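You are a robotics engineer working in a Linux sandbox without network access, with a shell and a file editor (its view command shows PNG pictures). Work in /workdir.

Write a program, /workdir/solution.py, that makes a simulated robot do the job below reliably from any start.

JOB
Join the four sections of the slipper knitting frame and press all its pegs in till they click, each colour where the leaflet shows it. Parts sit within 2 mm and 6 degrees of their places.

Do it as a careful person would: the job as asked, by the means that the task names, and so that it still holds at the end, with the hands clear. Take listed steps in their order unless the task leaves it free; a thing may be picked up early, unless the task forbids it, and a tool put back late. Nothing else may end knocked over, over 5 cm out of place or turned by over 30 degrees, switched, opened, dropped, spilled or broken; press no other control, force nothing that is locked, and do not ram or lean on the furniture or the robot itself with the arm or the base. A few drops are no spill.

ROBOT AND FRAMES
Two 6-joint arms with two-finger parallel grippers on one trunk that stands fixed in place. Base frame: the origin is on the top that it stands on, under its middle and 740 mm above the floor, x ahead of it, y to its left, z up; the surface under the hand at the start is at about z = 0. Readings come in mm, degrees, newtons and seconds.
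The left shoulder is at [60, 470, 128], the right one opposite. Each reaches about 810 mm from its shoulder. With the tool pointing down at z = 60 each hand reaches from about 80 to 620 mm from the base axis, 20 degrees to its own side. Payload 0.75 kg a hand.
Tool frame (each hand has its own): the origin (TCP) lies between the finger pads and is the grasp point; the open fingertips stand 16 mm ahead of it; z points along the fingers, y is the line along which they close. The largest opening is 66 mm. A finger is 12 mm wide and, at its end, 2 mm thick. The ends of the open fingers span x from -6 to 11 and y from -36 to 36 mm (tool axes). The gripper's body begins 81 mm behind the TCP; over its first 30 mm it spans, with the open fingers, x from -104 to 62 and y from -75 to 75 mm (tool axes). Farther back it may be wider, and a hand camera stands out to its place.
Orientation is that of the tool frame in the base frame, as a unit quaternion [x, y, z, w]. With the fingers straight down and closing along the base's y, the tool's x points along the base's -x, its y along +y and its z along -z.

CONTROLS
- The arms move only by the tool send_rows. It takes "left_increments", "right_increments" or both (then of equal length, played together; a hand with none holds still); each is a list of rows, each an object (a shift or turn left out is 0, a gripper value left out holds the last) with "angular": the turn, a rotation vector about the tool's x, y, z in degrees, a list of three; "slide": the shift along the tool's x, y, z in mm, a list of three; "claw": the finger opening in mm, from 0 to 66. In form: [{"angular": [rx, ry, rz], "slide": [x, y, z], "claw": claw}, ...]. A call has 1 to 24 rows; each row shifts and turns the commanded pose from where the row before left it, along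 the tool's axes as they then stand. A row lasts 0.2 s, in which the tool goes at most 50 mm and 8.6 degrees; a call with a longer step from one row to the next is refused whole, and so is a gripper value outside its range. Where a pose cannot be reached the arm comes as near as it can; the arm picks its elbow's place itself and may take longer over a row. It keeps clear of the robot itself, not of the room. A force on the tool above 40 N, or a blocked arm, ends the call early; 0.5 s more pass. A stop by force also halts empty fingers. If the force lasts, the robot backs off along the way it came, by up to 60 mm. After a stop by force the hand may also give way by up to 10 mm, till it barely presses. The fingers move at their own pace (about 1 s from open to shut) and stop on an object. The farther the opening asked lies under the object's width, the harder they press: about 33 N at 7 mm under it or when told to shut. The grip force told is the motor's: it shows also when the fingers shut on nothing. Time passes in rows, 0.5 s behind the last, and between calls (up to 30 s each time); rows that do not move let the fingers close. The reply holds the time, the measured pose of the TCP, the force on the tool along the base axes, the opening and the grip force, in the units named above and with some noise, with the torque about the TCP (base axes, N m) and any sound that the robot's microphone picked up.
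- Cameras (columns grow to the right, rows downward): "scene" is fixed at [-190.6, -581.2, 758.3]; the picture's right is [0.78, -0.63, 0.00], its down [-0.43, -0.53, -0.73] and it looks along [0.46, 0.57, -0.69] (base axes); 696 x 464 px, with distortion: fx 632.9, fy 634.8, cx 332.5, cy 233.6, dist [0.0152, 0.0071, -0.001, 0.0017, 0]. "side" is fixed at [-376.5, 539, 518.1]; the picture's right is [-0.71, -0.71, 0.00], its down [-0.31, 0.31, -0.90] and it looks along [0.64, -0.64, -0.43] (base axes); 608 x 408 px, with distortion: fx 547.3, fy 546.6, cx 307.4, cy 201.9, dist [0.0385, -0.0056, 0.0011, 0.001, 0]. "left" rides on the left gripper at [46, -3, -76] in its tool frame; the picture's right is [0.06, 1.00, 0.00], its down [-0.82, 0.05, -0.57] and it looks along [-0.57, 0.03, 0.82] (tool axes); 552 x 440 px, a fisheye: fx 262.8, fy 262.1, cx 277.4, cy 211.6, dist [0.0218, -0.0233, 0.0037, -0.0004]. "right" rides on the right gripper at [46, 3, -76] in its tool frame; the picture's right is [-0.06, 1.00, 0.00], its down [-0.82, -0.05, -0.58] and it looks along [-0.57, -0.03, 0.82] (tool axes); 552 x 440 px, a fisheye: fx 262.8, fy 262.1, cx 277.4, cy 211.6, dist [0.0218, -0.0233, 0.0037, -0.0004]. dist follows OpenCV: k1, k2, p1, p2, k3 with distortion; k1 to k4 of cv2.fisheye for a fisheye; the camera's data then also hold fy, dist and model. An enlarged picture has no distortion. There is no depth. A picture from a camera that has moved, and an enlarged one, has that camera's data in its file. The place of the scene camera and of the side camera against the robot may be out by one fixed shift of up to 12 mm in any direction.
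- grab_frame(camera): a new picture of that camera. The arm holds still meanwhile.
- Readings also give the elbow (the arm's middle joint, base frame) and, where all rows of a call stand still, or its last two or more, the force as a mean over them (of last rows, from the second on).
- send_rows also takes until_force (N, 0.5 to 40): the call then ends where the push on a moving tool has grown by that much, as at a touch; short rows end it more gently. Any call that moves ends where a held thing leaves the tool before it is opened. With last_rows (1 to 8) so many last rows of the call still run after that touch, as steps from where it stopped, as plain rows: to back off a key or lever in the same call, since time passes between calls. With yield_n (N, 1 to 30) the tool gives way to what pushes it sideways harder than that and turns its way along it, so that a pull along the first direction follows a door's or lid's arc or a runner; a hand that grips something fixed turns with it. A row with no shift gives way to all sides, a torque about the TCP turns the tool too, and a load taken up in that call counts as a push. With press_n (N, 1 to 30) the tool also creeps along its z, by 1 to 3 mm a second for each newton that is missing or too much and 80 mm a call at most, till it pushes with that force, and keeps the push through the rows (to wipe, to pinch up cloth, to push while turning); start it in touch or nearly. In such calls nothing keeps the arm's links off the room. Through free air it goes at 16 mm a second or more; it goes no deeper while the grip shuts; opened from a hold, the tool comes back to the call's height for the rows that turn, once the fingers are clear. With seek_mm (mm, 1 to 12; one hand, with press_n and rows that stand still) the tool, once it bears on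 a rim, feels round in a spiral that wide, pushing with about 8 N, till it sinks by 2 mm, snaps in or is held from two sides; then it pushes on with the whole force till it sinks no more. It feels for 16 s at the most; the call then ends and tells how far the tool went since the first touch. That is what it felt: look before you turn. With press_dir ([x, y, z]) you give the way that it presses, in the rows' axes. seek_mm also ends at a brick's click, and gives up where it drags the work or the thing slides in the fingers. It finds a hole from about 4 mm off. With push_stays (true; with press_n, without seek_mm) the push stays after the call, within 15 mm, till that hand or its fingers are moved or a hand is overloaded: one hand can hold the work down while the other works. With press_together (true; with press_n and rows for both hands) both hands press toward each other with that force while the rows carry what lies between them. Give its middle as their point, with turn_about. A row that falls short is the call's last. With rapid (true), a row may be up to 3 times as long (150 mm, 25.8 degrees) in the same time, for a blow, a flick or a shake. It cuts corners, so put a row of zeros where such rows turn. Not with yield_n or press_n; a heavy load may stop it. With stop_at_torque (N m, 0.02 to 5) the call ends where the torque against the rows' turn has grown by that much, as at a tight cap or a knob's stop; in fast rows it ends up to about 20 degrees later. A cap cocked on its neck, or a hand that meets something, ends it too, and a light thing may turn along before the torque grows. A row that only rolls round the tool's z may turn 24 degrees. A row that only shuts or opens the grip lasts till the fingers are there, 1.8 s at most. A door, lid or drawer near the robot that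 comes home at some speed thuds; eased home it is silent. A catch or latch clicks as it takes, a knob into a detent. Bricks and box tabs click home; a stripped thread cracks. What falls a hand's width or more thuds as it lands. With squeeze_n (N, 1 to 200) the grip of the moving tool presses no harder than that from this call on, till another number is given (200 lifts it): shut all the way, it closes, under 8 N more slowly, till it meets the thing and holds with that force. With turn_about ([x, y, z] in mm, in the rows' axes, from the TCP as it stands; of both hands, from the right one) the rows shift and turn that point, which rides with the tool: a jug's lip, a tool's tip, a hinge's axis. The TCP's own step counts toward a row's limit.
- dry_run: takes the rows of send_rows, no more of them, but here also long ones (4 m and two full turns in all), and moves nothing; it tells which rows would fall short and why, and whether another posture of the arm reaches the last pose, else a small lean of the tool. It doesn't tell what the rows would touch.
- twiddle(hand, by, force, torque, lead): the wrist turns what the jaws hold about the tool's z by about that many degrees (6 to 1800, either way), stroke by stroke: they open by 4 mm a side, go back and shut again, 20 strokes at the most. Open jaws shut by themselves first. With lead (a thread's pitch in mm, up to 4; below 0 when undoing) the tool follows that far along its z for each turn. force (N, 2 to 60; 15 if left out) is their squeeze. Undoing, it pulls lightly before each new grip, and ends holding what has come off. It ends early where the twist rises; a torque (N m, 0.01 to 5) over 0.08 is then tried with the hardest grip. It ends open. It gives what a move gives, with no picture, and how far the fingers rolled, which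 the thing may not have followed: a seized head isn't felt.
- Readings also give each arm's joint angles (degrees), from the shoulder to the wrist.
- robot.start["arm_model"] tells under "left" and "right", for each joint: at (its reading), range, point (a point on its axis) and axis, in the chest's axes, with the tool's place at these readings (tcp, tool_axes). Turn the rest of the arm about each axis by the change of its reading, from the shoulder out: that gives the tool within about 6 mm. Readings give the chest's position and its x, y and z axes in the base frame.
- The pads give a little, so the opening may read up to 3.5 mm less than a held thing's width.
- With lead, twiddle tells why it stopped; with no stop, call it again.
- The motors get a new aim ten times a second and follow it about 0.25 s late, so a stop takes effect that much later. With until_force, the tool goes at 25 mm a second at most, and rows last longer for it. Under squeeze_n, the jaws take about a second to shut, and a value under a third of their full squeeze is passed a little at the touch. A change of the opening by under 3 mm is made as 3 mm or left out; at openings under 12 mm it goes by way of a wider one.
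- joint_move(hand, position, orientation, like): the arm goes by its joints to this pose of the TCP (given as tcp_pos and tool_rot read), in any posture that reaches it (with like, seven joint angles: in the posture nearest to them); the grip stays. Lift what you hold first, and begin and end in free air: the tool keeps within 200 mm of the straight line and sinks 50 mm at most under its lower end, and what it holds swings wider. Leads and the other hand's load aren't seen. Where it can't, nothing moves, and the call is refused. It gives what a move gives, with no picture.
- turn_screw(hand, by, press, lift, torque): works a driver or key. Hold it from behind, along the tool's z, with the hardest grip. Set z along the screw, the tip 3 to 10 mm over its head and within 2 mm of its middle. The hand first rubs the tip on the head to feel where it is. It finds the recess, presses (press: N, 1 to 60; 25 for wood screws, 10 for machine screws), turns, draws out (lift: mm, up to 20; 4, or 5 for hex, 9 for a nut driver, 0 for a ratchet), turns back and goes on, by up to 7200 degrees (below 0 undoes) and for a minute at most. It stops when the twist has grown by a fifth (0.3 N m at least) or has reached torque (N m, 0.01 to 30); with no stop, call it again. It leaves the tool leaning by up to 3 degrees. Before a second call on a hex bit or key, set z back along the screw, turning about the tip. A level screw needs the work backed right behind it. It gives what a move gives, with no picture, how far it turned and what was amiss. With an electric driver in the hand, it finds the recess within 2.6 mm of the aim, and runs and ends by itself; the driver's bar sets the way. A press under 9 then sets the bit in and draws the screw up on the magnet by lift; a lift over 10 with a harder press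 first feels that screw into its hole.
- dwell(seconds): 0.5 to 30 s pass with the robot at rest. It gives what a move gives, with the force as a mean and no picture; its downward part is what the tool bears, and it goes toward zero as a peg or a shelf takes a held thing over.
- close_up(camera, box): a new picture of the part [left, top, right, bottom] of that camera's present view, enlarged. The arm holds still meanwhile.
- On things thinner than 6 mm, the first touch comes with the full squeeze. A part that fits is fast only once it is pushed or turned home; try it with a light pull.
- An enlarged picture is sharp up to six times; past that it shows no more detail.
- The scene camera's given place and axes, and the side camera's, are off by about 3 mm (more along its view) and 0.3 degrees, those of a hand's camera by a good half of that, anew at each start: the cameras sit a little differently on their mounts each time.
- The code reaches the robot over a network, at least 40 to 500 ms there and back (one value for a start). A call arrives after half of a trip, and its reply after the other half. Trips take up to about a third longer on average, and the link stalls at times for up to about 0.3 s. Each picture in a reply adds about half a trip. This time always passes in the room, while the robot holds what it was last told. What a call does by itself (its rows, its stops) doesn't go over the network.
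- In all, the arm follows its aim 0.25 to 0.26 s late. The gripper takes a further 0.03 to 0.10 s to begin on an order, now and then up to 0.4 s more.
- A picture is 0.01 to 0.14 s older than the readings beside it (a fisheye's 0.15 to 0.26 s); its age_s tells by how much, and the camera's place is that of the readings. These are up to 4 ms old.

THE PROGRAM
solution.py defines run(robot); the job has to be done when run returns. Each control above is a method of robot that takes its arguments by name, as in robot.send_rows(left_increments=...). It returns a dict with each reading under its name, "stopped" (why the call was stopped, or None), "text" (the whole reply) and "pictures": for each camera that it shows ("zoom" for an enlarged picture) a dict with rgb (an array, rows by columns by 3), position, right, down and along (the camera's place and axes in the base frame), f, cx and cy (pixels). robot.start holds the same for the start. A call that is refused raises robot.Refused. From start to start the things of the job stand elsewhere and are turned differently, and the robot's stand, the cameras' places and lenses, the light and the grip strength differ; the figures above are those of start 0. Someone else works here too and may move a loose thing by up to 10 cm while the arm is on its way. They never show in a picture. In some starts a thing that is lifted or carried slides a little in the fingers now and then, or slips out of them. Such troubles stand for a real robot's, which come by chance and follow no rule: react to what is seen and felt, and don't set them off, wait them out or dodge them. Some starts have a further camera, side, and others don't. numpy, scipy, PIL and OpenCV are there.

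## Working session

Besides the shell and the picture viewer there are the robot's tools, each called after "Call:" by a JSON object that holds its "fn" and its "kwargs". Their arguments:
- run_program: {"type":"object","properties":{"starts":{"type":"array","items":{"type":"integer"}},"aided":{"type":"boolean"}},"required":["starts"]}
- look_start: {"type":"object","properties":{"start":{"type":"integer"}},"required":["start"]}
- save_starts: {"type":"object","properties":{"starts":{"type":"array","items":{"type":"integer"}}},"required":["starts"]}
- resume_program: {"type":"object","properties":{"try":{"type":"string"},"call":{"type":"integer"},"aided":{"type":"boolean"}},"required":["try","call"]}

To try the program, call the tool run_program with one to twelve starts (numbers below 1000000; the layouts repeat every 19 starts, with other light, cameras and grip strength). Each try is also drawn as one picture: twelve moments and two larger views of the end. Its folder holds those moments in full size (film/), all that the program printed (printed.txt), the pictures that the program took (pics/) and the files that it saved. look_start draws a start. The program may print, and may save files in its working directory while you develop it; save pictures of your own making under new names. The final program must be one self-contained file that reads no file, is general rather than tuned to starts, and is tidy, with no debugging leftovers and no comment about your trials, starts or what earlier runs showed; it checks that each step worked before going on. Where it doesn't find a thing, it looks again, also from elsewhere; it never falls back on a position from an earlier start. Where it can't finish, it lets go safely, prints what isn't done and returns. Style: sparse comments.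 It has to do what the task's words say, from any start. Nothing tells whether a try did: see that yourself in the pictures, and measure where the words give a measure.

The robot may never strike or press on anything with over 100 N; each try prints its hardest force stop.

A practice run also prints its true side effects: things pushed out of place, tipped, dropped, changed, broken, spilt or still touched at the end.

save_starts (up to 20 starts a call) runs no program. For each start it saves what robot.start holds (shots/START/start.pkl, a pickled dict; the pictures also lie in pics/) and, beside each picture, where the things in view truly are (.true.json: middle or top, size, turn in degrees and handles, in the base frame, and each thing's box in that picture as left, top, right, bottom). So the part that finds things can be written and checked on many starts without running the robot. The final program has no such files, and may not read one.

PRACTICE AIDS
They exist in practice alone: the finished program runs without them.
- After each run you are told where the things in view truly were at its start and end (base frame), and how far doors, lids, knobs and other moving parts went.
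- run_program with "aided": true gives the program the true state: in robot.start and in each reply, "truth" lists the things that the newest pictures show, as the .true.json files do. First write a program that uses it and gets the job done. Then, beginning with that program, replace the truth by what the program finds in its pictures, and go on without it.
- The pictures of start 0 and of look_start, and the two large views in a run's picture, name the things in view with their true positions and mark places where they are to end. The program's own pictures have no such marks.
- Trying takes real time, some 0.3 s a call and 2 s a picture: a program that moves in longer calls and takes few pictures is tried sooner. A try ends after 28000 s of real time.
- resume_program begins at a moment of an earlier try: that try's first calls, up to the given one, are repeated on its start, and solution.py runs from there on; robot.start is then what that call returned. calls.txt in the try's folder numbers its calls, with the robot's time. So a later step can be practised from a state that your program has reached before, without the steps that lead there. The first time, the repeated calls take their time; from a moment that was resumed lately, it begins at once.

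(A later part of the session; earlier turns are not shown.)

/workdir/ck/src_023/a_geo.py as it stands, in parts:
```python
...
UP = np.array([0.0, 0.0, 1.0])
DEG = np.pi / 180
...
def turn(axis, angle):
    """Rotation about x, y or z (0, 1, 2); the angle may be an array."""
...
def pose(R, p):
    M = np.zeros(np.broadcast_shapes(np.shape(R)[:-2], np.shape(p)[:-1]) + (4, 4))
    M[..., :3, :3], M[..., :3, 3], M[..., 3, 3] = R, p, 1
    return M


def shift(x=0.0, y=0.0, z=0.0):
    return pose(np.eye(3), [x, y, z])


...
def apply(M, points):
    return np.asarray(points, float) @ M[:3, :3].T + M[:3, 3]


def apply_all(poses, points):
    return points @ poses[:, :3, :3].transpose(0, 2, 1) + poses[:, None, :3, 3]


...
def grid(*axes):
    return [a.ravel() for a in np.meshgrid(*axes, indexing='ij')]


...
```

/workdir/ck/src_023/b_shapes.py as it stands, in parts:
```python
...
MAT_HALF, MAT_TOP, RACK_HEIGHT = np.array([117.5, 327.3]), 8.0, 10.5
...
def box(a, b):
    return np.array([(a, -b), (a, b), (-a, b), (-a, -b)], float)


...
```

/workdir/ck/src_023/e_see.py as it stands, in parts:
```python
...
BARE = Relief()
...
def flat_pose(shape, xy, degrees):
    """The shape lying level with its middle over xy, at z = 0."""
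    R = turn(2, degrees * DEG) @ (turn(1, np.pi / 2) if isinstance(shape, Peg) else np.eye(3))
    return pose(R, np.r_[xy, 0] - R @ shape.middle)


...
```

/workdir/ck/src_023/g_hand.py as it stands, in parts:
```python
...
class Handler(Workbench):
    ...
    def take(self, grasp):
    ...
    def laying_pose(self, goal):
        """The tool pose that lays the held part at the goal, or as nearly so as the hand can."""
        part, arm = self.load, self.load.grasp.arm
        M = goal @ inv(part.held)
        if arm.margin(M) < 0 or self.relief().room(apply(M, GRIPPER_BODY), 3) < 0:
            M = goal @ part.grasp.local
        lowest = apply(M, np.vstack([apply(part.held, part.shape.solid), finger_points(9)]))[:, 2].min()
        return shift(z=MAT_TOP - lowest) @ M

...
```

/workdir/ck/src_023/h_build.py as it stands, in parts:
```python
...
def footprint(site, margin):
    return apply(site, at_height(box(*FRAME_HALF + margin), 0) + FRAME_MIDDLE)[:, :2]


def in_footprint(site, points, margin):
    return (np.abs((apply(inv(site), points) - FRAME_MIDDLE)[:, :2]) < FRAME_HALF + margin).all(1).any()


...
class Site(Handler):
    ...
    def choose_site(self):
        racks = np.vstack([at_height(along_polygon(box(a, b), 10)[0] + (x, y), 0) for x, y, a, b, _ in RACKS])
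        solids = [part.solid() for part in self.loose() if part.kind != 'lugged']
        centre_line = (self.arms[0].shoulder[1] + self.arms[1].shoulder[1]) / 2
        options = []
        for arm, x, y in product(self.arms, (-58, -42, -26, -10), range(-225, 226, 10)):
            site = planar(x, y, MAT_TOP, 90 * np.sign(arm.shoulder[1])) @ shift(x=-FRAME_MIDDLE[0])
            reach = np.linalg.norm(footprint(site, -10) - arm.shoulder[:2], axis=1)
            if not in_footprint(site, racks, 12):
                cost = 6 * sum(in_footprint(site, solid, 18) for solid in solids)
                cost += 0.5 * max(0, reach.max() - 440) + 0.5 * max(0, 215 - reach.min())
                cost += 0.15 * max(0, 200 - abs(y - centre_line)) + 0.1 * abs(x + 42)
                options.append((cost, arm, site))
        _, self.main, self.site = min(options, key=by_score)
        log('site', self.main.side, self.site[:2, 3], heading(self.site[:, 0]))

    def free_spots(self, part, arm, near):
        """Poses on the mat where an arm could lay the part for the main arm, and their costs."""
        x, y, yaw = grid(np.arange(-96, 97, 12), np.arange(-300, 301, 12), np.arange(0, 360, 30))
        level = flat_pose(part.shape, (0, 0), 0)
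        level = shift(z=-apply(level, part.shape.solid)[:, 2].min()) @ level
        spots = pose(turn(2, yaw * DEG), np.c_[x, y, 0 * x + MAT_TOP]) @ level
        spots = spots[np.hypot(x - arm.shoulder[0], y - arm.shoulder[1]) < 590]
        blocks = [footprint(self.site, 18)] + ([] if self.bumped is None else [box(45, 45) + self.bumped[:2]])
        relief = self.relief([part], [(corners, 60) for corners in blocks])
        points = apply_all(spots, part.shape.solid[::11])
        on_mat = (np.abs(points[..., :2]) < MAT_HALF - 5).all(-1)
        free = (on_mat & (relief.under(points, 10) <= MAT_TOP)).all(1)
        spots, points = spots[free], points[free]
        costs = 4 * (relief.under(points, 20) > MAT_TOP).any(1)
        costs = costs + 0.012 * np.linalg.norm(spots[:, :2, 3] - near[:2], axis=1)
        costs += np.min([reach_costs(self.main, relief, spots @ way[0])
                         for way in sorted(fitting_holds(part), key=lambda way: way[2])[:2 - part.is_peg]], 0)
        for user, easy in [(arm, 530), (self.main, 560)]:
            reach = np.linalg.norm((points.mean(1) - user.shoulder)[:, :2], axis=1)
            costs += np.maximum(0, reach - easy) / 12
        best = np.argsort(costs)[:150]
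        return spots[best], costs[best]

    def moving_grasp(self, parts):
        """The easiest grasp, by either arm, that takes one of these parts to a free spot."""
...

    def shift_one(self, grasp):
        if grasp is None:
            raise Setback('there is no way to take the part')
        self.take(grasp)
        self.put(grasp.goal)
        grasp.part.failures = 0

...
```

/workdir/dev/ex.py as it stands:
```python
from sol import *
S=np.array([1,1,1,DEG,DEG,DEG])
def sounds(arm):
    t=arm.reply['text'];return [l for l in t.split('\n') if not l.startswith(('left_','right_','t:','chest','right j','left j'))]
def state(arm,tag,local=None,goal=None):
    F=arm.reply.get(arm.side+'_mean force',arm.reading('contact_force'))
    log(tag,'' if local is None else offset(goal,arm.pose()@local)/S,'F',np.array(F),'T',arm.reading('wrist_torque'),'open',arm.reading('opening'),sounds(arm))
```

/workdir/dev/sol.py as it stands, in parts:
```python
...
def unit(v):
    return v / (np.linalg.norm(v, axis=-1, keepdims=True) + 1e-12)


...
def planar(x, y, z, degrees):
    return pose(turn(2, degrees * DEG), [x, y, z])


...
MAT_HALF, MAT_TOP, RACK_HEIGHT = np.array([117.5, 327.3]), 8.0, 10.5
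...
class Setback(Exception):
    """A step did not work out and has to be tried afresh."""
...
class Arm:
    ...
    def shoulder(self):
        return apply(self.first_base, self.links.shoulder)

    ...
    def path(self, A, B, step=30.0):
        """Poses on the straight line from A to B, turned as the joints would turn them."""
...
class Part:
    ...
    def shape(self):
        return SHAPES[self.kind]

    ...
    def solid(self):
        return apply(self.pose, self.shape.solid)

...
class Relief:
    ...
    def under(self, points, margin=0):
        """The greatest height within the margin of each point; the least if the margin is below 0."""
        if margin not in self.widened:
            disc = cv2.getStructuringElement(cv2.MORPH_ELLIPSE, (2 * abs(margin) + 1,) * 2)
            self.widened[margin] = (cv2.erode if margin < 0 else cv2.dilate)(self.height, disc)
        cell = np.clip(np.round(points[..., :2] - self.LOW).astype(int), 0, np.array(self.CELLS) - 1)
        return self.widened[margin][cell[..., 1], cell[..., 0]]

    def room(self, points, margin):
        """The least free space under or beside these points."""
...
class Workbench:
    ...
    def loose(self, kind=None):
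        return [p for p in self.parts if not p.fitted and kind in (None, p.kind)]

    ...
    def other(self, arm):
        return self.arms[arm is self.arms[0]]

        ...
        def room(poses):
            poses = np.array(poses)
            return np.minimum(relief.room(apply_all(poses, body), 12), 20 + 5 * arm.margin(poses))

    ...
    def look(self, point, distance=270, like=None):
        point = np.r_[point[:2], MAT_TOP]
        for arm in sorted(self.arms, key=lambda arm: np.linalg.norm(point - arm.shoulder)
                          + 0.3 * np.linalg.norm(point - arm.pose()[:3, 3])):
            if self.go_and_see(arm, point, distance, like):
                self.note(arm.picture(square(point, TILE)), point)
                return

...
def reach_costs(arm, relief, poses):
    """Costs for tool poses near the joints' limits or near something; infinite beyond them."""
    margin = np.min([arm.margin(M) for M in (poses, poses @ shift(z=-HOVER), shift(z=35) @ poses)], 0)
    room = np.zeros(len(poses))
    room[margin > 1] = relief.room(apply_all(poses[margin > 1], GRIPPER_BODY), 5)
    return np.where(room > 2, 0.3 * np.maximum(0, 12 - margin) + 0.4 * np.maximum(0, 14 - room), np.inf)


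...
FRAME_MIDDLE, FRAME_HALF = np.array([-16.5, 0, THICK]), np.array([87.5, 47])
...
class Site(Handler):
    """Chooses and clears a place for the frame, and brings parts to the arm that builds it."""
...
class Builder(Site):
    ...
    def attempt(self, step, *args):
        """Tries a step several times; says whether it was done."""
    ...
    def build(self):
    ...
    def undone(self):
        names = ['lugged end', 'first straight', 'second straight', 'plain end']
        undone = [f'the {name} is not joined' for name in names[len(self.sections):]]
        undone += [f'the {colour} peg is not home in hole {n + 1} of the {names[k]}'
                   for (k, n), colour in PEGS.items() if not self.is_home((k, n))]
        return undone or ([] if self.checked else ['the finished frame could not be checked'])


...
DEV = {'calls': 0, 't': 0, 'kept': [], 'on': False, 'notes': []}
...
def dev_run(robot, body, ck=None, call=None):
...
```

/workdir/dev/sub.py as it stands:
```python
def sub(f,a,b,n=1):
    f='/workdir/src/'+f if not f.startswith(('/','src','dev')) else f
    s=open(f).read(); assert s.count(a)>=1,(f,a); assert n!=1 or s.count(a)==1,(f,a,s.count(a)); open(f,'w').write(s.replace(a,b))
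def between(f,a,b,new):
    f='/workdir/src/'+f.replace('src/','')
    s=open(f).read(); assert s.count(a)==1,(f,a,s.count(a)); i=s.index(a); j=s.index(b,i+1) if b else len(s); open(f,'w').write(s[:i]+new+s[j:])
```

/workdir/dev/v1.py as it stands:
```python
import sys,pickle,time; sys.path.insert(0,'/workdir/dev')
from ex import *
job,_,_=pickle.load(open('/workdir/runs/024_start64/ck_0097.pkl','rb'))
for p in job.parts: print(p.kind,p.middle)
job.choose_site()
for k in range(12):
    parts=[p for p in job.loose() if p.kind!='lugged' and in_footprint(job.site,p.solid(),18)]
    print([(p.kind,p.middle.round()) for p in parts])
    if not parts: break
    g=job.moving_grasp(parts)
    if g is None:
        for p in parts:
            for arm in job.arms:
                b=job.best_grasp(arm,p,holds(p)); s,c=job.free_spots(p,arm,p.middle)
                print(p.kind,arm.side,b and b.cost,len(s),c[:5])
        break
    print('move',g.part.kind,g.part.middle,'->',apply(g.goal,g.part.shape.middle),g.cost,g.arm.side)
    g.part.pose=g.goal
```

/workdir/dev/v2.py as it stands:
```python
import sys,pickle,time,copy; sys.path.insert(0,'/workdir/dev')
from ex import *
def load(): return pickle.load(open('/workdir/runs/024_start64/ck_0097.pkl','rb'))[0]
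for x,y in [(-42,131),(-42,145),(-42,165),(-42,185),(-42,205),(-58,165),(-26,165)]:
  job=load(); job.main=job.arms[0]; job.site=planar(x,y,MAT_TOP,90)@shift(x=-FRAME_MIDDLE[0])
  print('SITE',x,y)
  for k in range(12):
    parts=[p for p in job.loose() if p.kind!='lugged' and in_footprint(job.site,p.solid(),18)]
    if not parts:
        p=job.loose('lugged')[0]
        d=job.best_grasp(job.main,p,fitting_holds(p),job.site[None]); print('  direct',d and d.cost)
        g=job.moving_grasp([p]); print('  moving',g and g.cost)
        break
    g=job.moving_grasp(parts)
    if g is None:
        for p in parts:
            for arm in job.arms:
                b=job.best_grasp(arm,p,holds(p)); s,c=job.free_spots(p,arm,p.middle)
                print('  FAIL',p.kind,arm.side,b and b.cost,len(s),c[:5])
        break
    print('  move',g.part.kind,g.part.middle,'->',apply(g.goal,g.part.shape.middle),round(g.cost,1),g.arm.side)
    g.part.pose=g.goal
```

```bash
cd /workdir && cat runs/023_start57/printed.txt; grep -n -i "stop\|force" runs/023_start57/calls.txt | head; head -5 runs/023_start57/calls.txt; wc -l runs/023_start57/calls.txt; sed -n 140,322p src/c_arm.py
```

```text
Setback: the white part is held too far askew
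Setback: the frame is not where it had been
Setback: the frame is not where it had been
The frame is joined and all its pegs are home.
1 4.2 s send_rows
2 6.8 s send_rows
3 6.8 s grab_frame
4 10.6 s send_rows
5 10.7 s grab_frame
965 runs/023_start57/calls.txt

    def pose(self):
        return self.true_pose(self.joints())

    def margin(self, M):
        """How far the nearest joint is from its limit at these tool poses, in degrees."""
        q = self.joints_for(M)
        bent = q[..., 2] - np.arctan2(self.links.upper[0], self.links.upper[2]) - 22 * DEG
        return np.minimum(np.minimum(q - JOINT_LOW, JOINT_HIGH - q).min(-1), bent) / DEG

    # ------------------------------------------------------------ motion

    def play(self, rows):
        self.reply = self.robot.send_rows(**{self.side + '_increments': rows})
        self.clicks += any(sound in str(self.reply.get('heard')) for sound in ('snap', 'click'))
        if self.reply['stopped']:
            self.aim = self.joints()
            raise Stopped(self.reply['stopped'])

    def send(self, aims, claw=None):
        """Plays rows that take the motors' aim through these joint angles."""
        rows, last = [], self.links.forward(self.aim)
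        for M in self.links.forward(np.array(aims)):
            x = offset(last, M)
            count = int(max(np.linalg.norm(x[:3]) / 48, np.linalg.norm(x[3:]) / (8.3 * DEG))) + 1
            for between in [nudge(last, x * k / count) for k in range(1, count + 1)]:
                x = offset(last, between)
                rows.append({'slide': x[:3].tolist(), 'angular': (x[3:] / DEG).tolist()})
                last = between
        if claw is not None:
            rows[0]['claw'] = float(claw)
        self.aim = aims[-1]
        for k in range(0, len(rows), 24):
            self.play(rows[k:k + 24])

    def drive(self, goals, rest=2, claw=None):
        """Takes the joints through these readings; each aim leads its joint by the friction."""
        q, lead, aims = self.joints(), np.zeros(6), []
        if not self.strained:
            self.aim = (self.aim + q) / 2
        self.strained = False
        for goal in goals:
            lead = np.where(np.abs(goal - q) > 0.03 * DEG, np.sign(goal - q) * SLACK, lead)
            aims.append(goal + lead)
            q = goal
        self.send(aims + aims[-1:] * rest + [q], claw)

    def follow(self, poses, **options):
        self.drive(self.joints_for(np.array(poses)), **options)

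    def path(self, A, B, step=30.0):
        """Poses on the straight line from A to B, turned as the joints would turn them."""
        qa, qb = self.joints_for(A), self.joints_for(B)
        count = int(max(np.linalg.norm(B[:3, 3] - A[:3, 3]) / step,
                        np.abs(qb - qa).max() / (6.5 * DEG))) + 1
        k = np.arange(1, count + 1)[:, None] / count
        R = self.true_pose(qa + k * (qb - qa))[:, :3, :3]
        return list(pose(R, A[:3, 3] + k * (B[:3, 3] - A[:3, 3])))

    def move(self, M, step=30.0, **options):
        self.follow(self.path(self.pose(), M, step), **options)

    def settle(self, M, within, tries=4):
        for _ in range(tries):
            if np.linalg.norm(self.pose()[:3, 3] - M[:3, 3]) < within:
                break
            self.follow([M])

    def rates(self, point):
        """How a point of the tool moves and turns for each joint, per radian."""
        q = self.joints()
        base = nudge(self.first_base, self.errors)
        axes, points = self.links.axes(q + self.bend(q, self.errors))
        axes = axes @ base[:3, :3].T
        return np.cross(axes, apply(self.pose(), point) - apply(base, points)).T, axes.T

    def landing(self, point, z):
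        """Where a point of the tool comes to the height z if the shoulder alone lowers it."""
        here, velocity = apply(self.pose(), point), self.rates(point)[0][:, 1]
        return here + velocity * (z - here[2]) / velocity[2]

    def trim(self, point, by, twist=None):
        """Shifts a point's landing place a little with the wrist, whose joints stick least."""
        moves, turns = self.rates(point)
        moves = moves - np.outer(moves[:, 1], moves[2]) / moves[2, 1]
        step = np.zeros(6)
        if twist is None:
            step[3:5] = np.linalg.solve(moves[:2, 3:5], by[:2])
        else:
            step[3:] = np.linalg.solve(np.vstack([moves[:2, 3:], turns[2, 3:]]), np.r_[by[:2], twist])
        self.drive([self.joints() + step.clip(-3 * DEG, 3 * DEG)])

    def sink(self, point, depth):
        """Lowers a point of the tool with the shoulder alone; the other joints stay stuck."""
        step = np.eye(6)[1] * -depth / self.rates(point)[0][2, 1]
        q, count = self.joints(), int(abs(depth) / 2.5) + 1
        self.drive([q + step * k / count for k in range(1, count + 1)])

    def lean_on(self, point, newtons, aside=(0, 0)):
        """Adds a straight downward push at a point of the tool, straining each joint by its load."""
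        step = -newtons * 1e-3 * self.rates(point)[0][2] / STIFFNESS
        step += self.joints_for(shift(*aside) @ self.pose()) - self.joints_for(self.pose())
        count, self.strained = int(newtons / 3) + 1, True
        self.send([self.aim + step * min(1, k / count) for k in range(1, count + 3)])

    def set_claw(self, opening):
        self.play([{'claw': float(opening)}])

    # ------------------------------------------------------------ camera

    def picture(self, points=None):
        """A picture from the hand's camera, enlarged to just hold these points if any are given."""
        if points is None:
            data = self.robot.grab_frame(camera=self.side)['pictures'][self.side]
        else:
            whole = Picture(self.robot.start['pictures'][self.side])
            uv = whole.pixels(apply(inv(self.camera_pose(self.joints())), points))
            half = np.clip(np.ptp(uv, axis=0).max() / 2, 46, whole.size.min() / 2)
            middle = np.clip((uv.min(0) + uv.max(0)) / 2, half, whole.size - half)
            frame = np.r_[middle - half, middle + half].astype(int).tolist()
            data = self.robot.close_up(camera=self.side, box=frame)['pictures']['zoom']
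        picture = Picture(data)
        if self.pictures_taken < 20:
            self.pictures_taken += 1
            self.mount = nudge(self.mount, offset(self.mount, inv(self.read_pose()) @ picture.told)
                               / self.pictures_taken)
        picture.joints = self.links.inverse(picture.told @ inv(self.mount))
        self.place(picture)
        self.mask_fingers(picture)
        keep(self, picture)
        return picture

    def place(self, picture):
        picture.tool = self.true_pose(picture.joints)
        picture.camera = self.camera_pose(picture.joints)

    def mask_fingers(self, picture):
        picture.hide([apply(picture.tool, finger_outline(self.reading('opening'), [side], (d, d + 10)))
                      for side in (1, -1) for d in range(0, 80, 10)], 1.3)
        if picture.model == 'fisheye':
            v, u = np.indices(picture.cover.shape) - picture.centre[::-1, None, None]
            picture.cover[(np.hypot(u, v) > 1.05 * picture.focal[0]) | (v > 0.4 * picture.focal[1])] = np.inf

    def sight_mat(self, picture):
        """Where the camera truly was against the mat, and how sure that is; None if not found."""
        self.place(picture)
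        M, reaches = np.eye(4), (8, 6, 4, 3, 2, 2)
        if len(self.sightings) < 4:
            tilts = np.array(grid(*[np.arange(-9, 9.1, 1.2)] * 2, np.arange(-6, 6.1, 2))).T * DEG
            swings = pose(turn(0, tilts[:, 0]) @ turn(1, tilts[:, 1]) @ turn(2, tilts[:, 2]), 0 * tilts)
            M = MAT.search(picture, picture.camera @ swings @ inv(picture.camera), 6)
            reaches = (12, 10) + reaches
        M, share, information = max(
            (picture.fit(MAT, M @ shift(y=y), (20, 20, 10, 0.05, 0.05, 0.05), reaches)
             for y in ((0, -12, 12) if len(self.sightings) < 8 else (0,))), key=lambda f: f[1])
        log('  mat', self.side, round(share, 2), offset(picture.camera, inv(M) @ picture.camera) / [1, 1, 1, DEG, DEG, DEG])
        if share < 0.55:
            return None
        camera = inv(M) @ picture.camera
        lever = jacobian(lambda x: offset(camera, nudge(np.eye(4), -x) @ camera), np.zeros(6), 1e-4)[1]
        doubt = 2 * lever @ inv(information + 1e-4 * np.eye(6)) @ lever.T
        doubt += np.diag([0.3] * 3 + [0.06 * DEG] * 3) ** 2
        return picture.joints, camera, inv(np.linalg.cholesky(doubt))

    def calibrate(self, pictures, afresh=False):
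        """Fits the arm's errors to whole pictures of the mat, with or without the earlier ones."""
        found = [s for s in map(self.sight_mat, pictures) if s is not None]
        if not found:
            return
        self.sightings = found if afresh else self.sightings + found
        q, cameras, scales = (np.array(column) for column in zip(*self.sightings))

        def misses(x):
            D = inv(cameras) @ self.camera_pose(q, x * self.SPREAD)
            twist = (D[:, [2, 0, 1], [1, 2, 0]] - D[:, [1, 2, 0], [2, 0, 1]]) / 2
            return (scales @ np.c_[D[:, :3, 3], twist][..., None]).ravel()

        x = np.zeros(24)
        for round_ in range(7):
            miss, J = jacobian(misses, x, 1e-4)
            w = np.repeat(1 / (1 + (round_ > 1) * (miss.reshape(-1, 6) ** 2).mean(1) / 4), 6)
            x -= np.linalg.solve(J.T @ (J * w[:, None]) + np.eye(24), J.T @ (w * miss) + x)
        self.errors = x * self.SPREAD
```

```bash
cd /workdir && awk '{print $4}' runs/023_start57/calls.txt | sort | uniq -c; cat dev/seq.py; ls runs/023_start57/pics | grep png | wc -l;  python - <<'E'
import glob,cv2,os,numpy as np
fs=sorted(glob.glob('/workdir/runs/023_start57/pics/*zoom*.png'),key=lambda f:int(os.path.basename(f).split('_')[0]))
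print(len(fs),[os.path.basename(f).split('_')[0] for f in fs][::10])
ims=[]
for f in fs[50:]:
    im=cv2.resize(cv2.imread(f),(110,110),interpolation=cv2.INTER_AREA); cv2.putText(im,os.path.basename(f).split('_')[0],(2,12),0,0.4,(0,255,255),1); ims.append(im)
while len(ims)%16: ims.append(ims[0]*0)
cv2.imwrite('/workdir/v/a.png',np.vstack([np.hstack(ims[k:k+16]) for k in range(0,len(ims),16)]))
E
```

```text
    207 close_up
     34 grab_frame
    724 send_rows
import glob,cv2,numpy as np,sys,os
run,st,lo,hi=map(int,sys.argv[1:5]); step=int(sys.argv[5]) if len(sys.argv)>5 else 1
d=f'/workdir/runs/{run:03d}_start{st}'
num=lambda f:int(os.path.basename(f).split('_')[0])
fs=[f for f in sorted(glob.glob(d+'/pics/*.png'),key=num) if lo<=num(f)<=hi][::step]
n=len(fs);cols=3 if n<=6 else 4 if n<=12 else 6 if n<=30 else 10 if n<=80 else 14;s={3:500,4:400,6:280,10:180,14:130}[cols];ims=[]
for f in fs:
    im=cv2.resize(cv2.imread(f),(s,s),interpolation=cv2.INTER_AREA); cv2.putText(im,str(num(f)),(3,16),0,0.55,(255,0,255),2); ims.append(im)
while len(ims)%cols: ims.append(ims[0]*0)
cv2.imwrite('/workdir/v/a.png',np.vstack([np.hstack(ims[k:k+cols]) for k in range(0,len(ims),cols)]))
245
207 ['032', '092', '128', '176', '225', '271', '315', '362', '410', '457', '509', '554', '602', '649', '688', '744', '780', '839', '881', '936', '990']
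```

View /workdir/v/a.png

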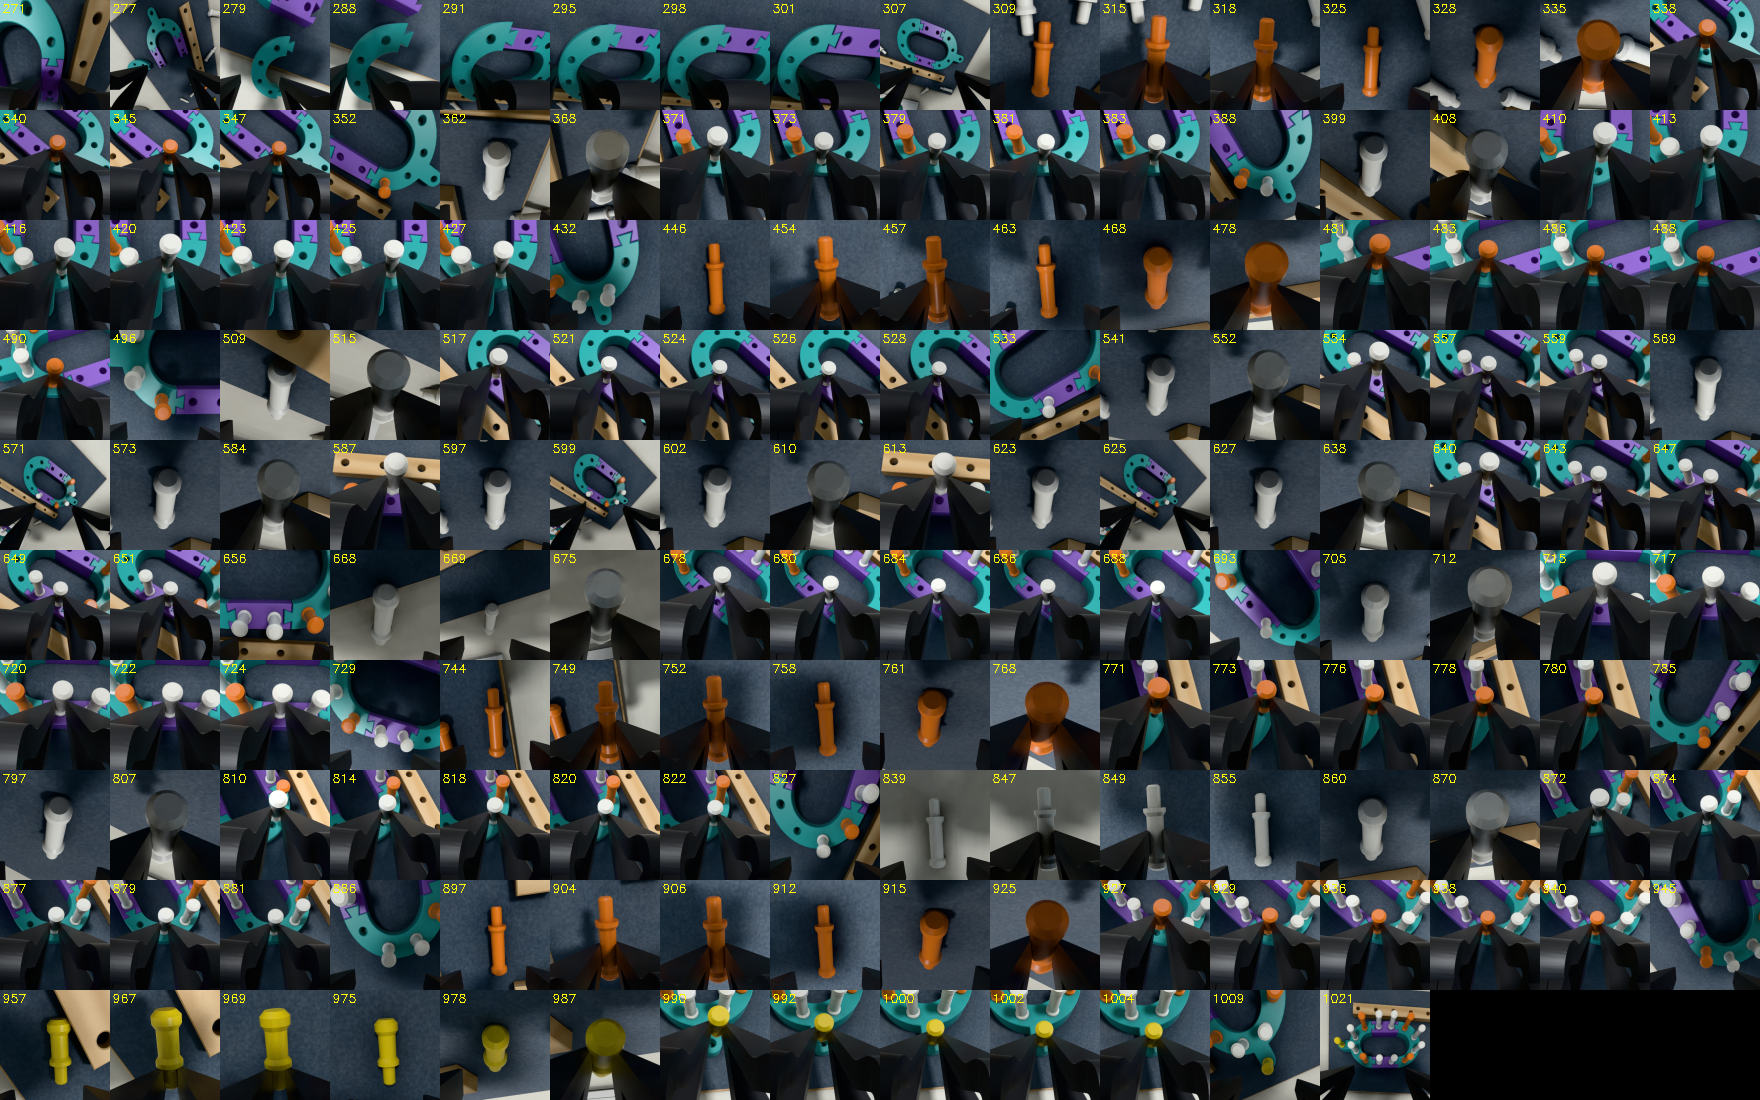

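```bash
cd /workdir && cat > /tmp/p.py <<'E'
from sub import *
between('h_build.py','    def free_spots(self','        costs = costs + 0.012','''    def free_spots(self, part, arm, near):
        """Poses on the mat, or else beside it, where an arm could lay the part for the main arm."""
        yaws = np.arange(0, 360, 30)
        x, y, yaw, floor = np.hstack([grid(np.arange(-96, 97, 12), np.arange(-300, 301, 12), yaws, [MAT_TOP]),
                                      grid(np.arange(-216, 97, 24), np.arange(-408, 409, 24), yaws, [0])])
        level = flat_pose(part.shape, (0, 0), 0)
        level = shift(z=-apply(level, part.shape.solid)[:, 2].min()) @ level
        spots = pose(turn(2, yaw * DEG), np.c_[x, y, floor]) @ level
        blocks = [footprint(self.site, 18)] + ([] if self.bumped is None else [box(45, 45) + self.bumped[:2]])
        relief = self.relief([part], [(corners, 60) for corners in blocks])
        points = apply_all(spots, part.shape.solid[::11])
        points[..., 2] = floor[:, None]
        free = (BARE.under(points, -5) >= points[..., 2]).all(1) & (relief.room(points + 30 * UP, 10) > 29.9)
        free &= np.hypot(x - arm.shoulder[0], y - arm.shoulder[1]) < 590
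        spots, points, floor = spots[free], points[free], floor[free]
        costs = 4 * (relief.under(points, 20) > points[..., 2]).any(1) + 8 * (floor < MAT_TOP)
''')
sub('g_hand.py','return shift(z=MAT_TOP - lowest) @ M','return shift(z=apply(goal, part.shape.solid)[:, 2].min() - lowest) @ M')
sub('h_build.py','''        solids = [part.solid() for part in self.loose() if part.kind != 'lugged']
''','''        solids = [(part.solid(), (1 if part.is_peg else 2) + 2 * part.failures)
                  for part in self.loose() if part.kind != 'lugged']
''')
sub('h_build.py','cost = 6 * sum(in_footprint(site, solid, 18) for solid in solids)','cost = 6 * sum(bother * in_footprint(site, solid, 20) for solid, bother in solids)')
sub('h_build.py','0.1 * abs(x + 42)','0.25 * abs(x + 42)')
between('h_build.py','    def shift_one(self','        self.take(grasp)','''    def shift_one(self, grasp, parts):
        """Carries out the grasp; without one, makes room by moving what lies nearest to the parts."""
        if grasp is None:
            for part in parts:
                part.failures += 1
            others = sorted((other for other in self.loose() if other not in parts),
                            key=lambda other: min(np.linalg.norm(other.middle - p.middle) for p in parts))
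            grasp = self.moving_grasp(others[:1 + parts[0].failures % 3])
        if grasp is None:
            raise Setback(f'there is no way to take the {parts[0].kind} part')
''')
E
sed -n 1,40p src/a_geo.py; grep -n "BARE\b" src/*.py | head -5; grep -n "MAT_TOP *=\|MAT_HALF\|LEAFLET *=\|RACKS *=" src/b_shapes.py src/e_see.py
```

```text
"""Builds the slipper knitting frame: joins its four sections, then presses in the thirteen pegs.

All places are in the work mat's frame (origin on the table under its middle, x towards the
leaflet, z up), in millimetres. Poses are 4 x 4 matrices.
"""
from contextlib import suppress
from copy import copy
from functools import lru_cache
from itertools import product
from operator import itemgetter

import cv2
import numpy as np
from scipy.optimize import linprog

UP = np.array([0.0, 0.0, 1.0])
DEG = np.pi / 180
by_score = itemgetter(0)


# ---------------------------------------------------------------- geometry

def unit(v):
    return v / (np.linalg.norm(v, axis=-1, keepdims=True) + 1e-12)


def turn(axis, angle):
    """Rotation about x, y or z (0, 1, 2); the angle may be an array."""
    c, s = np.cos(angle), np.sin(angle)
    i, j = (axis + 1) % 3, (axis + 2) % 3
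    R = np.zeros(np.shape(c) + (3, 3))
    R[..., axis, axis] = 1
    R[..., i, i], R[..., i, j], R[..., j, i], R[..., j, j] = c, -s, s, c
    return R


def rotation(v):
    return cv2.Rodrigues(np.array(v, float))[0]


src/d_room.py:50:        return (solid[:, 2] - BARE.under(solid, -3)).min()
src/e_see.py:5:BARE = Relief()
src/e_see.py:270:    found, ground = [], Relief([p for p in known if not (p.is_peg and p.fitted)]) if known else BARE
src/g_hand.py:74:    floor = BARE.under(points).clip(0, MAT_TOP)
src/h_build.py:219:            candidates = section_candidates(picture, middle, half, BARE) if half > 100 else ()
src/b_shapes.py:5:MAT_HALF, MAT_TOP, RACK_HEIGHT = np.array([117.5, 327.3]), 8.0, 10.5
src/b_shapes.py:6:RACKS = [(62.2, 165, 11.3, 106.3, 6), (62.2, -165, 11.3, 106.3, 6), (-20, -255, 11.3, 11.3, 1)]
src/b_shapes.py:7:LEAFLET = 165.0
src/b_shapes.py:195:        self.border = along_polygon(box(*MAT_HALF), 6.5)
```

```bash
cd /workdir && python - <<'E'
s=open('/tmp/p.py').read()
i=s.index("between('h_build.py','    def shift_one")
s=s[:i]+'''between('h_build.py','    def shift_one(self','        self.take(grasp)',"""    def shift_one(self, grasp, parts):
        if grasp is None:
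            for part in parts:
                part.failures += 1
                self.look(part.middle)
            raise Setback(f'there is no way to take the {parts[0].kind} part')
""")
sub('h_build.py','self.shift_one(self.moving_grasp(parts))','self.shift_one(self.moving_grasp(parts), parts)')
sub('h_build.py','self.shift_one(moving)','self.shift_one(moving, parts)')
sub('h_build.py',"""        costs = reach_costs(arm, relief, poses) - 2.5 * unit(poses[:, :2, 2]) @ inward
""","""        facing = unit(poses[:, :2, 2]) @ inward
        costs = reach_costs(arm, relief, poses) - 2.5 * facing + 6 * part.failures * np.maximum(0, -facing - 0.5)
""")
'''
open('/tmp/p.py','w').write(s)
E
PYTHONPATH=dev python /tmp/p.py && ./build.sh && time python dev/v2.py; python dev/v1.py | tail -12
```

```text
SITE -42 131
  move white [-23.98  46.34  14.33] -> [  0. -24.  14.] 0.9 left
  move white [-78.86 102.54  14.31] -> [-84. 288.  14.] 2.0 left
  move orange [-82.44 156.78  14.06] -> [ 24. 288.  14.] 1.8 left
  move plain [-33.   253.86  17.18] -> [-24. 384.   9.] 9.3 left
  direct 2.2
  moving 2.290931658581141
SITE -42 145
  move white [-23.98  46.34  14.33] -> [-12.  12.  14.] 0.4 left
  move white [-78.86 102.54  14.31] -> [-72. 300.  14.] 2.1 left
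  move orange [-82.44 156.78  14.06] -> [ 24. 300.  14.] 1.9 left
  move plain [-33.   253.86  17.18] -> [72. 12. 17.] 7.3 left
  direct 2.2
  moving 2.27243622181043
SITE -42 165
  move white [-23.98  46.34  14.33] -> [-24.  12.  14.] 0.2 left
  move white [-78.86 102.54  14.31] -> [  0. -24.  14.] 1.8 left
  move orange [-82.44 156.78  14.06] -> [ 96. 300.  14.] 2.6 left
  move plain [-33.   253.86  17.18] -> [72. 12. 17.] 7.3 left
  direct 2.2
  moving 2.290931658581141
SITE -42 185
  move white [-78.86 102.54  14.31] -> [-96.  36.  14.] 0.7 left
  move orange [-82.44 156.78  14.06] -> [ 0. 24. 14.] 1.9 left
  move plain [-33.   253.86  17.18] -> [60. 12. 17.] 7.4 left
  direct 2.2
  moving 2.27243622181043
SITE -42 205
  move white [-78.86 102.54  14.31] -> [-96.  60.  14.] 0.4 left
  move orange [-82.44 156.78  14.06] -> [ 0. 24. 14.] 1.9 left
  move plain [-33.   253.86  17.18] -> [60. 12. 17.] 7.4 left
  direct 2.2
  moving 2.27243622181043
SITE -58 165
  move white [-23.98  46.34  14.33] -> [-24.  12.  14.] 0.2 left
  move white [-78.86 102.54  14.31] -> [  0. -24.  14.] 1.8 left
  move orange [-82.44 156.78  14.06] -> [ 96. 300.  14.] 2.6 left
  move plain [-33.   253.86  17.18] -> [72. 12. 17.] 7.3 left
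  direct 2.2
  moving 2.290931658581141
SITE -26 165
  move white [-23.98  46.34  14.33] -> [-24.  12.  14.] 0.2 left
  move white [-78.86 102.54  14.31] -> [  0. -24.  14.] 1.8 left
  move orange [-82.44 156.78  14.06] -> [ 96. 300.  14.] 2.6 left
  move plain [-33.   253.86  17.18] -> [72. 12. 17.] 7.3 left
  move white [ 36.69 125.43  13.84] -> [-96. -84.  14.] 14.2 left
  direct 2.2
  moving 2.504568251146975
plain [-33.   253.86  17.18]
straight [ -90.3  -307.42   15.44]
white [ -21.35 -172.87   13.22]
orange [  99.08 -210.99   13.42]
white [ 190.08 -259.36    5.04]
orange [  26.35 -324.17   12.98]
[0 0] site left [-42.  241.5] 90.0
[('orange', array([-82., 157.,  14.])), ('plain', array([-33., 254.,  17.]))]
move orange [-82.44 156.78  14.06] -> [-60.  60.  14.] 0.9943181965387228 left
[('plain', array([-33., 254.,  17.]))]
move plain [-33.   253.86  17.18] -> [  0. -12.  17.] 3.2580461178202027 left
[]
real	0m23.439s
user	0m22.439s
sys	0m0.647s
```

```bash
cd /workdir && cat > solution.py <<'E'
import sys; sys.path.insert(0,'/workdir/dev')
from ex import *
old=Site.free_spots
def choose(self):
    self.main=self.arms[0]; self.site=planar(-42,131,MAT_TOP,90)@shift(x=-FRAME_MIDDLE[0])
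def spots(self,part,arm,near):
    if self.sections: return old(self,part,arm,near)
    rel=self.relief
    self.relief=lambda without=(),blocks=(): rel(without,[*blocks,(box(*MAT_HALF),30)])
    try: return old(self,part,arm,near)
    finally: del self.relief
def body(robot,job):
    DEV['most']=6; DEV['until']=3500
    Site.choose_site=choose; Site.free_spots=spots
    job.build(); job.attempt(job.stand_clear); print(job.undone())
def run(robot): dev_run(robot,body,'/workdir/runs/024_start64/ck_0097.pkl')
E
```

```text
(no output)
```

Call:
{"fn": "resume_program", "kwargs": {"try": "024_start64", "call": 97}}

```text
start 64: the program ran to its end; ended at 1601 s after 779 calls; force stops 0; side effects: none; picture: runs/025_start64/film.png
truly, at the start (base frame, mm): lugged frame end middle [287.0, 8.0, 17.0], turned -13.0 degrees; plain frame end middle [283.0, 356.0, 17.0], turned -37.0 degrees; straight frame section middle [237.0, -207.0, 17.0], turned 146.0 degrees; straight frame section middle [435.0, 166.0, 17.0], turned -133.0 degrees; orange frame peg middle [486.0, 353.0, 6.0], turned -5.0 degrees; white frame peg middle [299.0, 149.0, 14.0], turned 99.0 degrees; white frame peg middle [244.0, 203.0, 14.0], turned 46.0 degrees; orange frame peg middle [355.0, -220.0, 13.0], turned 151.0 degrees; white frame peg middle [386.0, 71.0, 14.0], turned -116.0 degrees; white frame peg middle [241.0, 101.0, 14.0], turned -178.0 degrees; orange frame peg middle [239.0, 257.0, 14.0], turned 57.0 degrees; white frame peg middle [356.0, 225.0, 14.0], turned 177.0 degrees; white frame peg middle [305.0, -73.0, 14.0], turned -95.0 degrees; orange frame peg middle [422.0, -106.0, 14.0], turned -143.0 degrees; white frame peg middle [414.0, 220.0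, 14.0], turned 99.0 degrees; white frame peg middle [517.0, -152.0, 6.0], turned -121.0 degrees
truly, at the end (base frame, mm): lugged frame end middle [269.0, 290.0, 17.0], turned 91.0 degrees; plain frame end middle [270.0, 181.0, 17.0], turned -90.0 degrees; straight frame section middle [306.0, 230.0, 17.0], turned 91.0 degrees; straight frame section middle [234.0, 229.0, 17.0], turned -89.0 degrees; orange frame peg middle [304.0, 187.0, 38.0], turned -54.0 degrees; white frame peg middle [306.0, 243.0, 38.0], turned 46.0 degrees; white frame peg middle [283.0, 291.0, 38.0], turned 89.0 degrees; orange frame peg middle [236.0, 271.0, 38.0], turned -164.0 degrees; white frame peg middle [234.0, 216.0, 38.0], turned 175.0 degrees; white frame peg middle [255.0, 291.0, 38.0], turned 106.0 degrees; orange frame peg middle [237.0, 187.0, 38.0], turned -124.0 degrees; white frame peg middle [257.0, 168.0, 38.0], turned -117.0 degrees; white frame peg middle [306.0, 217.0, 38.0], turned -14.0 degrees; orange frame peg middle [303.0, 272.0, 38.0], turned 55.0 degrees; white frame peg middle [234.0, 242.0, 38.0], turned -157.0 degrees; white frame peg middle [284.0, 168.0, 38.0], turned -134.0 degrees
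Setback: the plain part has shifted
[]
real 2159 calls 876 t 1600.8
```

```bash
cd /workdir && grep -n "take\|down\|SETBACK\|refit\|site" runs/025_start64/log.txt | cut -c1-200 | head -50
```

```text
2:[97 0] take orange [-82.44 156.78  14.06] left cost 8.7 26.2 0
3:[101 220]   refit orange [(np.float64(0.98), np.float64(0.8), array([ 0.67, -0.49,  0.91]))]
8:[112 237]   down [ 1.09 -0.65  0.47] [ 0.8 -0.3  2.4]
9:[116 241]   refit orange [(np.float64(0.91), np.float64(0.1), array([-0.23,  0.79,  0.22]))]
10:[116 241] take white [-78.86 102.54  14.31] left cost 8.8 26.2 0
11:[118 247]   refit white [(np.float64(0.99), np.float64(0.9), array([ 1.21, -0.02,  0.8 ]))]
16:[129 264]   down [1.39 0.22 0.96] [0.3 0.5 3. ]
17:[133 268]   refit white [(np.float64(0.88), np.float64(0.9), array([0.03, 0.46, 1.16]))]
18:[133 268] take plain [-33.   253.86  17.18] left cost 9.3 37.5 0
19:[136 274]   refit plain [(np.float64(0.0), np.float64(-0.7), array([ 3.8 ,  7.33, -0.43])), (np.float64(0.96), np.float64(-0.5), array([25.79, 16.01, -0.19]))]
20:[136 274] SETBACK the plain part has shifted
22:[137 279] take white [-23.98  46.34  14.33] left cost 9.4 26.2 0
23:[139 284]   refit white [(np.float64(0.98), np.float64(0.8), array([ 1.01, -1.65,  0.76]))]
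28:[150 302]   down [-0.01 -0.62  0.89] [-0.5  0.1  1.5]
29:[154 306]   refit white [(np.float64(0.82), np.float64(1.5), array([0.2 , 3.13, 1.6 ]))]
30:[154 306] take lugged [-42.24 -91.03  17.93] left cost 2.2 37.5 0
31:[156 309]   refit lugged [(np.float64(0.94), np.float64(-0.3), array([ 1.33, -1.39, -1.23]))]
36:[171 335]   down [0.05 0.08 0.05] [ 0.2  0.6 -1.2]
37:[175 339]   refit lugged [(np.float64(0.92), np.float64(-0.4), array([ 0.07,  0.82, -0.3 ]))]
43:[177 341] take straight [113.63  62.22  15.69] left cost 0.0 36.3 0
44:[179 350]   refit straight [(np.float64(0.92), np.float64(-1.2), array([ 0.61, -0.53,  0.25]))]
74:[204 385] take straight [ -90.3  -307.42   15.44] right cost 1.8 36.3 0
75:[208 402]   refit straight [(np.float64(0.96), np.float64(-0.8), array([-1.55, -0.39,  1.19]))]
80:[217 417]   down [ 0.04 -1.56 -0.11] [-0.5 -2.1 -0.2]
81:[221 421]   refit straight [(np.float64(0.93), np.float64(-1.2), array([-0.78,  1.05, -0.56]))]
82:[221 421] take straight [ -96.77 -156.54   16.44] left cost 0.0 36.3 0
83:[224 430]   refit straight [(np.float64(0.91), np.float64(-1.3), array([ 2.85, -1.49, -0.21]))]
115:[257 478] take plain [ -7.21 269.87  17.  ] left cost 1.7 37.5 0
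116:[259 486]   refit plain [(np.float64(0.93), np.float64(-0.6), array([-0.56, -0.24, -0.13]))]
154:[286 523] take orange [  99.08 -210.99   13.42] right cost 1.4 26.2 0
155:[291 544]   refit orange [(np.float64(0.99), np.float64(-0.0), array([-2.27, -1.57,  0.6 ]))]
160:[306 571]   down [ 0.73 -0.26  0.02] [0.9 1.2 2.2]
161:[310 575]   refit orange [(np.float64(1.0), np.float64(-0.5), array([-0.17,  0.31, -0.39]))]
162:[310 575] take orange [ -11.41 -119.93   13.61] left cost 0.0 26.2 0
163:[313 584]   refit orange [(np.float64(0.88), np.float64(0.1), array([ 0.18, -0.56,  0.45]))]
199:[348 639] take white [-166.55   96.77    7.16] left cost 0.0 26.2 0
200:[350 642]   refit white [(np.float64(0.86), np.float64(0.6), array([-0.55,  1.1 , -0.54]))]
230:[379 693] take white [-78.35   1.3   15.61] left cost 0.0 26.2 0
231:[382 703]   refit white [(np.float64(0.83), np.float64(0.9), array([ 0.94, -2.75, -0.66]))]
261:[412 755] take orange [  26.35 -324.17   12.98] right cost 2.3 26.2 0
262:[415 764]   refit orange [(np.float64(0.99), np.float64(0.5), array([-1.35,  0.68,  0.55]))]
267:[426 782]   down [-0.19 -0.75 -0.01] [-1.9 -3.5 -1.2]
268:[430 786]   refit orange [(np.float64(1.0), np.float64(-0.3), array([-0.8,  0.3, -0.2]))]
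269:[430 786] take orange [ -12.99 -120.5    13.8 ] left cost 0.0 26.2 0
270:[433 795]   refit orange [(np.float64(0.89), np.float64(0.0), array([ 0.94, -0.15,  0.24]))]
305:[467 850] take white [-167.77   50.49    7.6 ] left cost 0.0 26.2 0
306:[470 861]   refit white [(np.float64(0.85), np.float64(1.1), array([-0.48,  1.11, -0.54]))]
353:[510 924] take white [ -21.35 -172.87   13.22] left cost 0.0 26.2 0
354:[512 927]   refit white [(np.float64(0.88), np.float64(0.2), array([-0.45, -0.9 ,  1.01]))]
386:[545 982] take white [ 92.38 115.69  15.37] left cost 6.5 26.2 0
```

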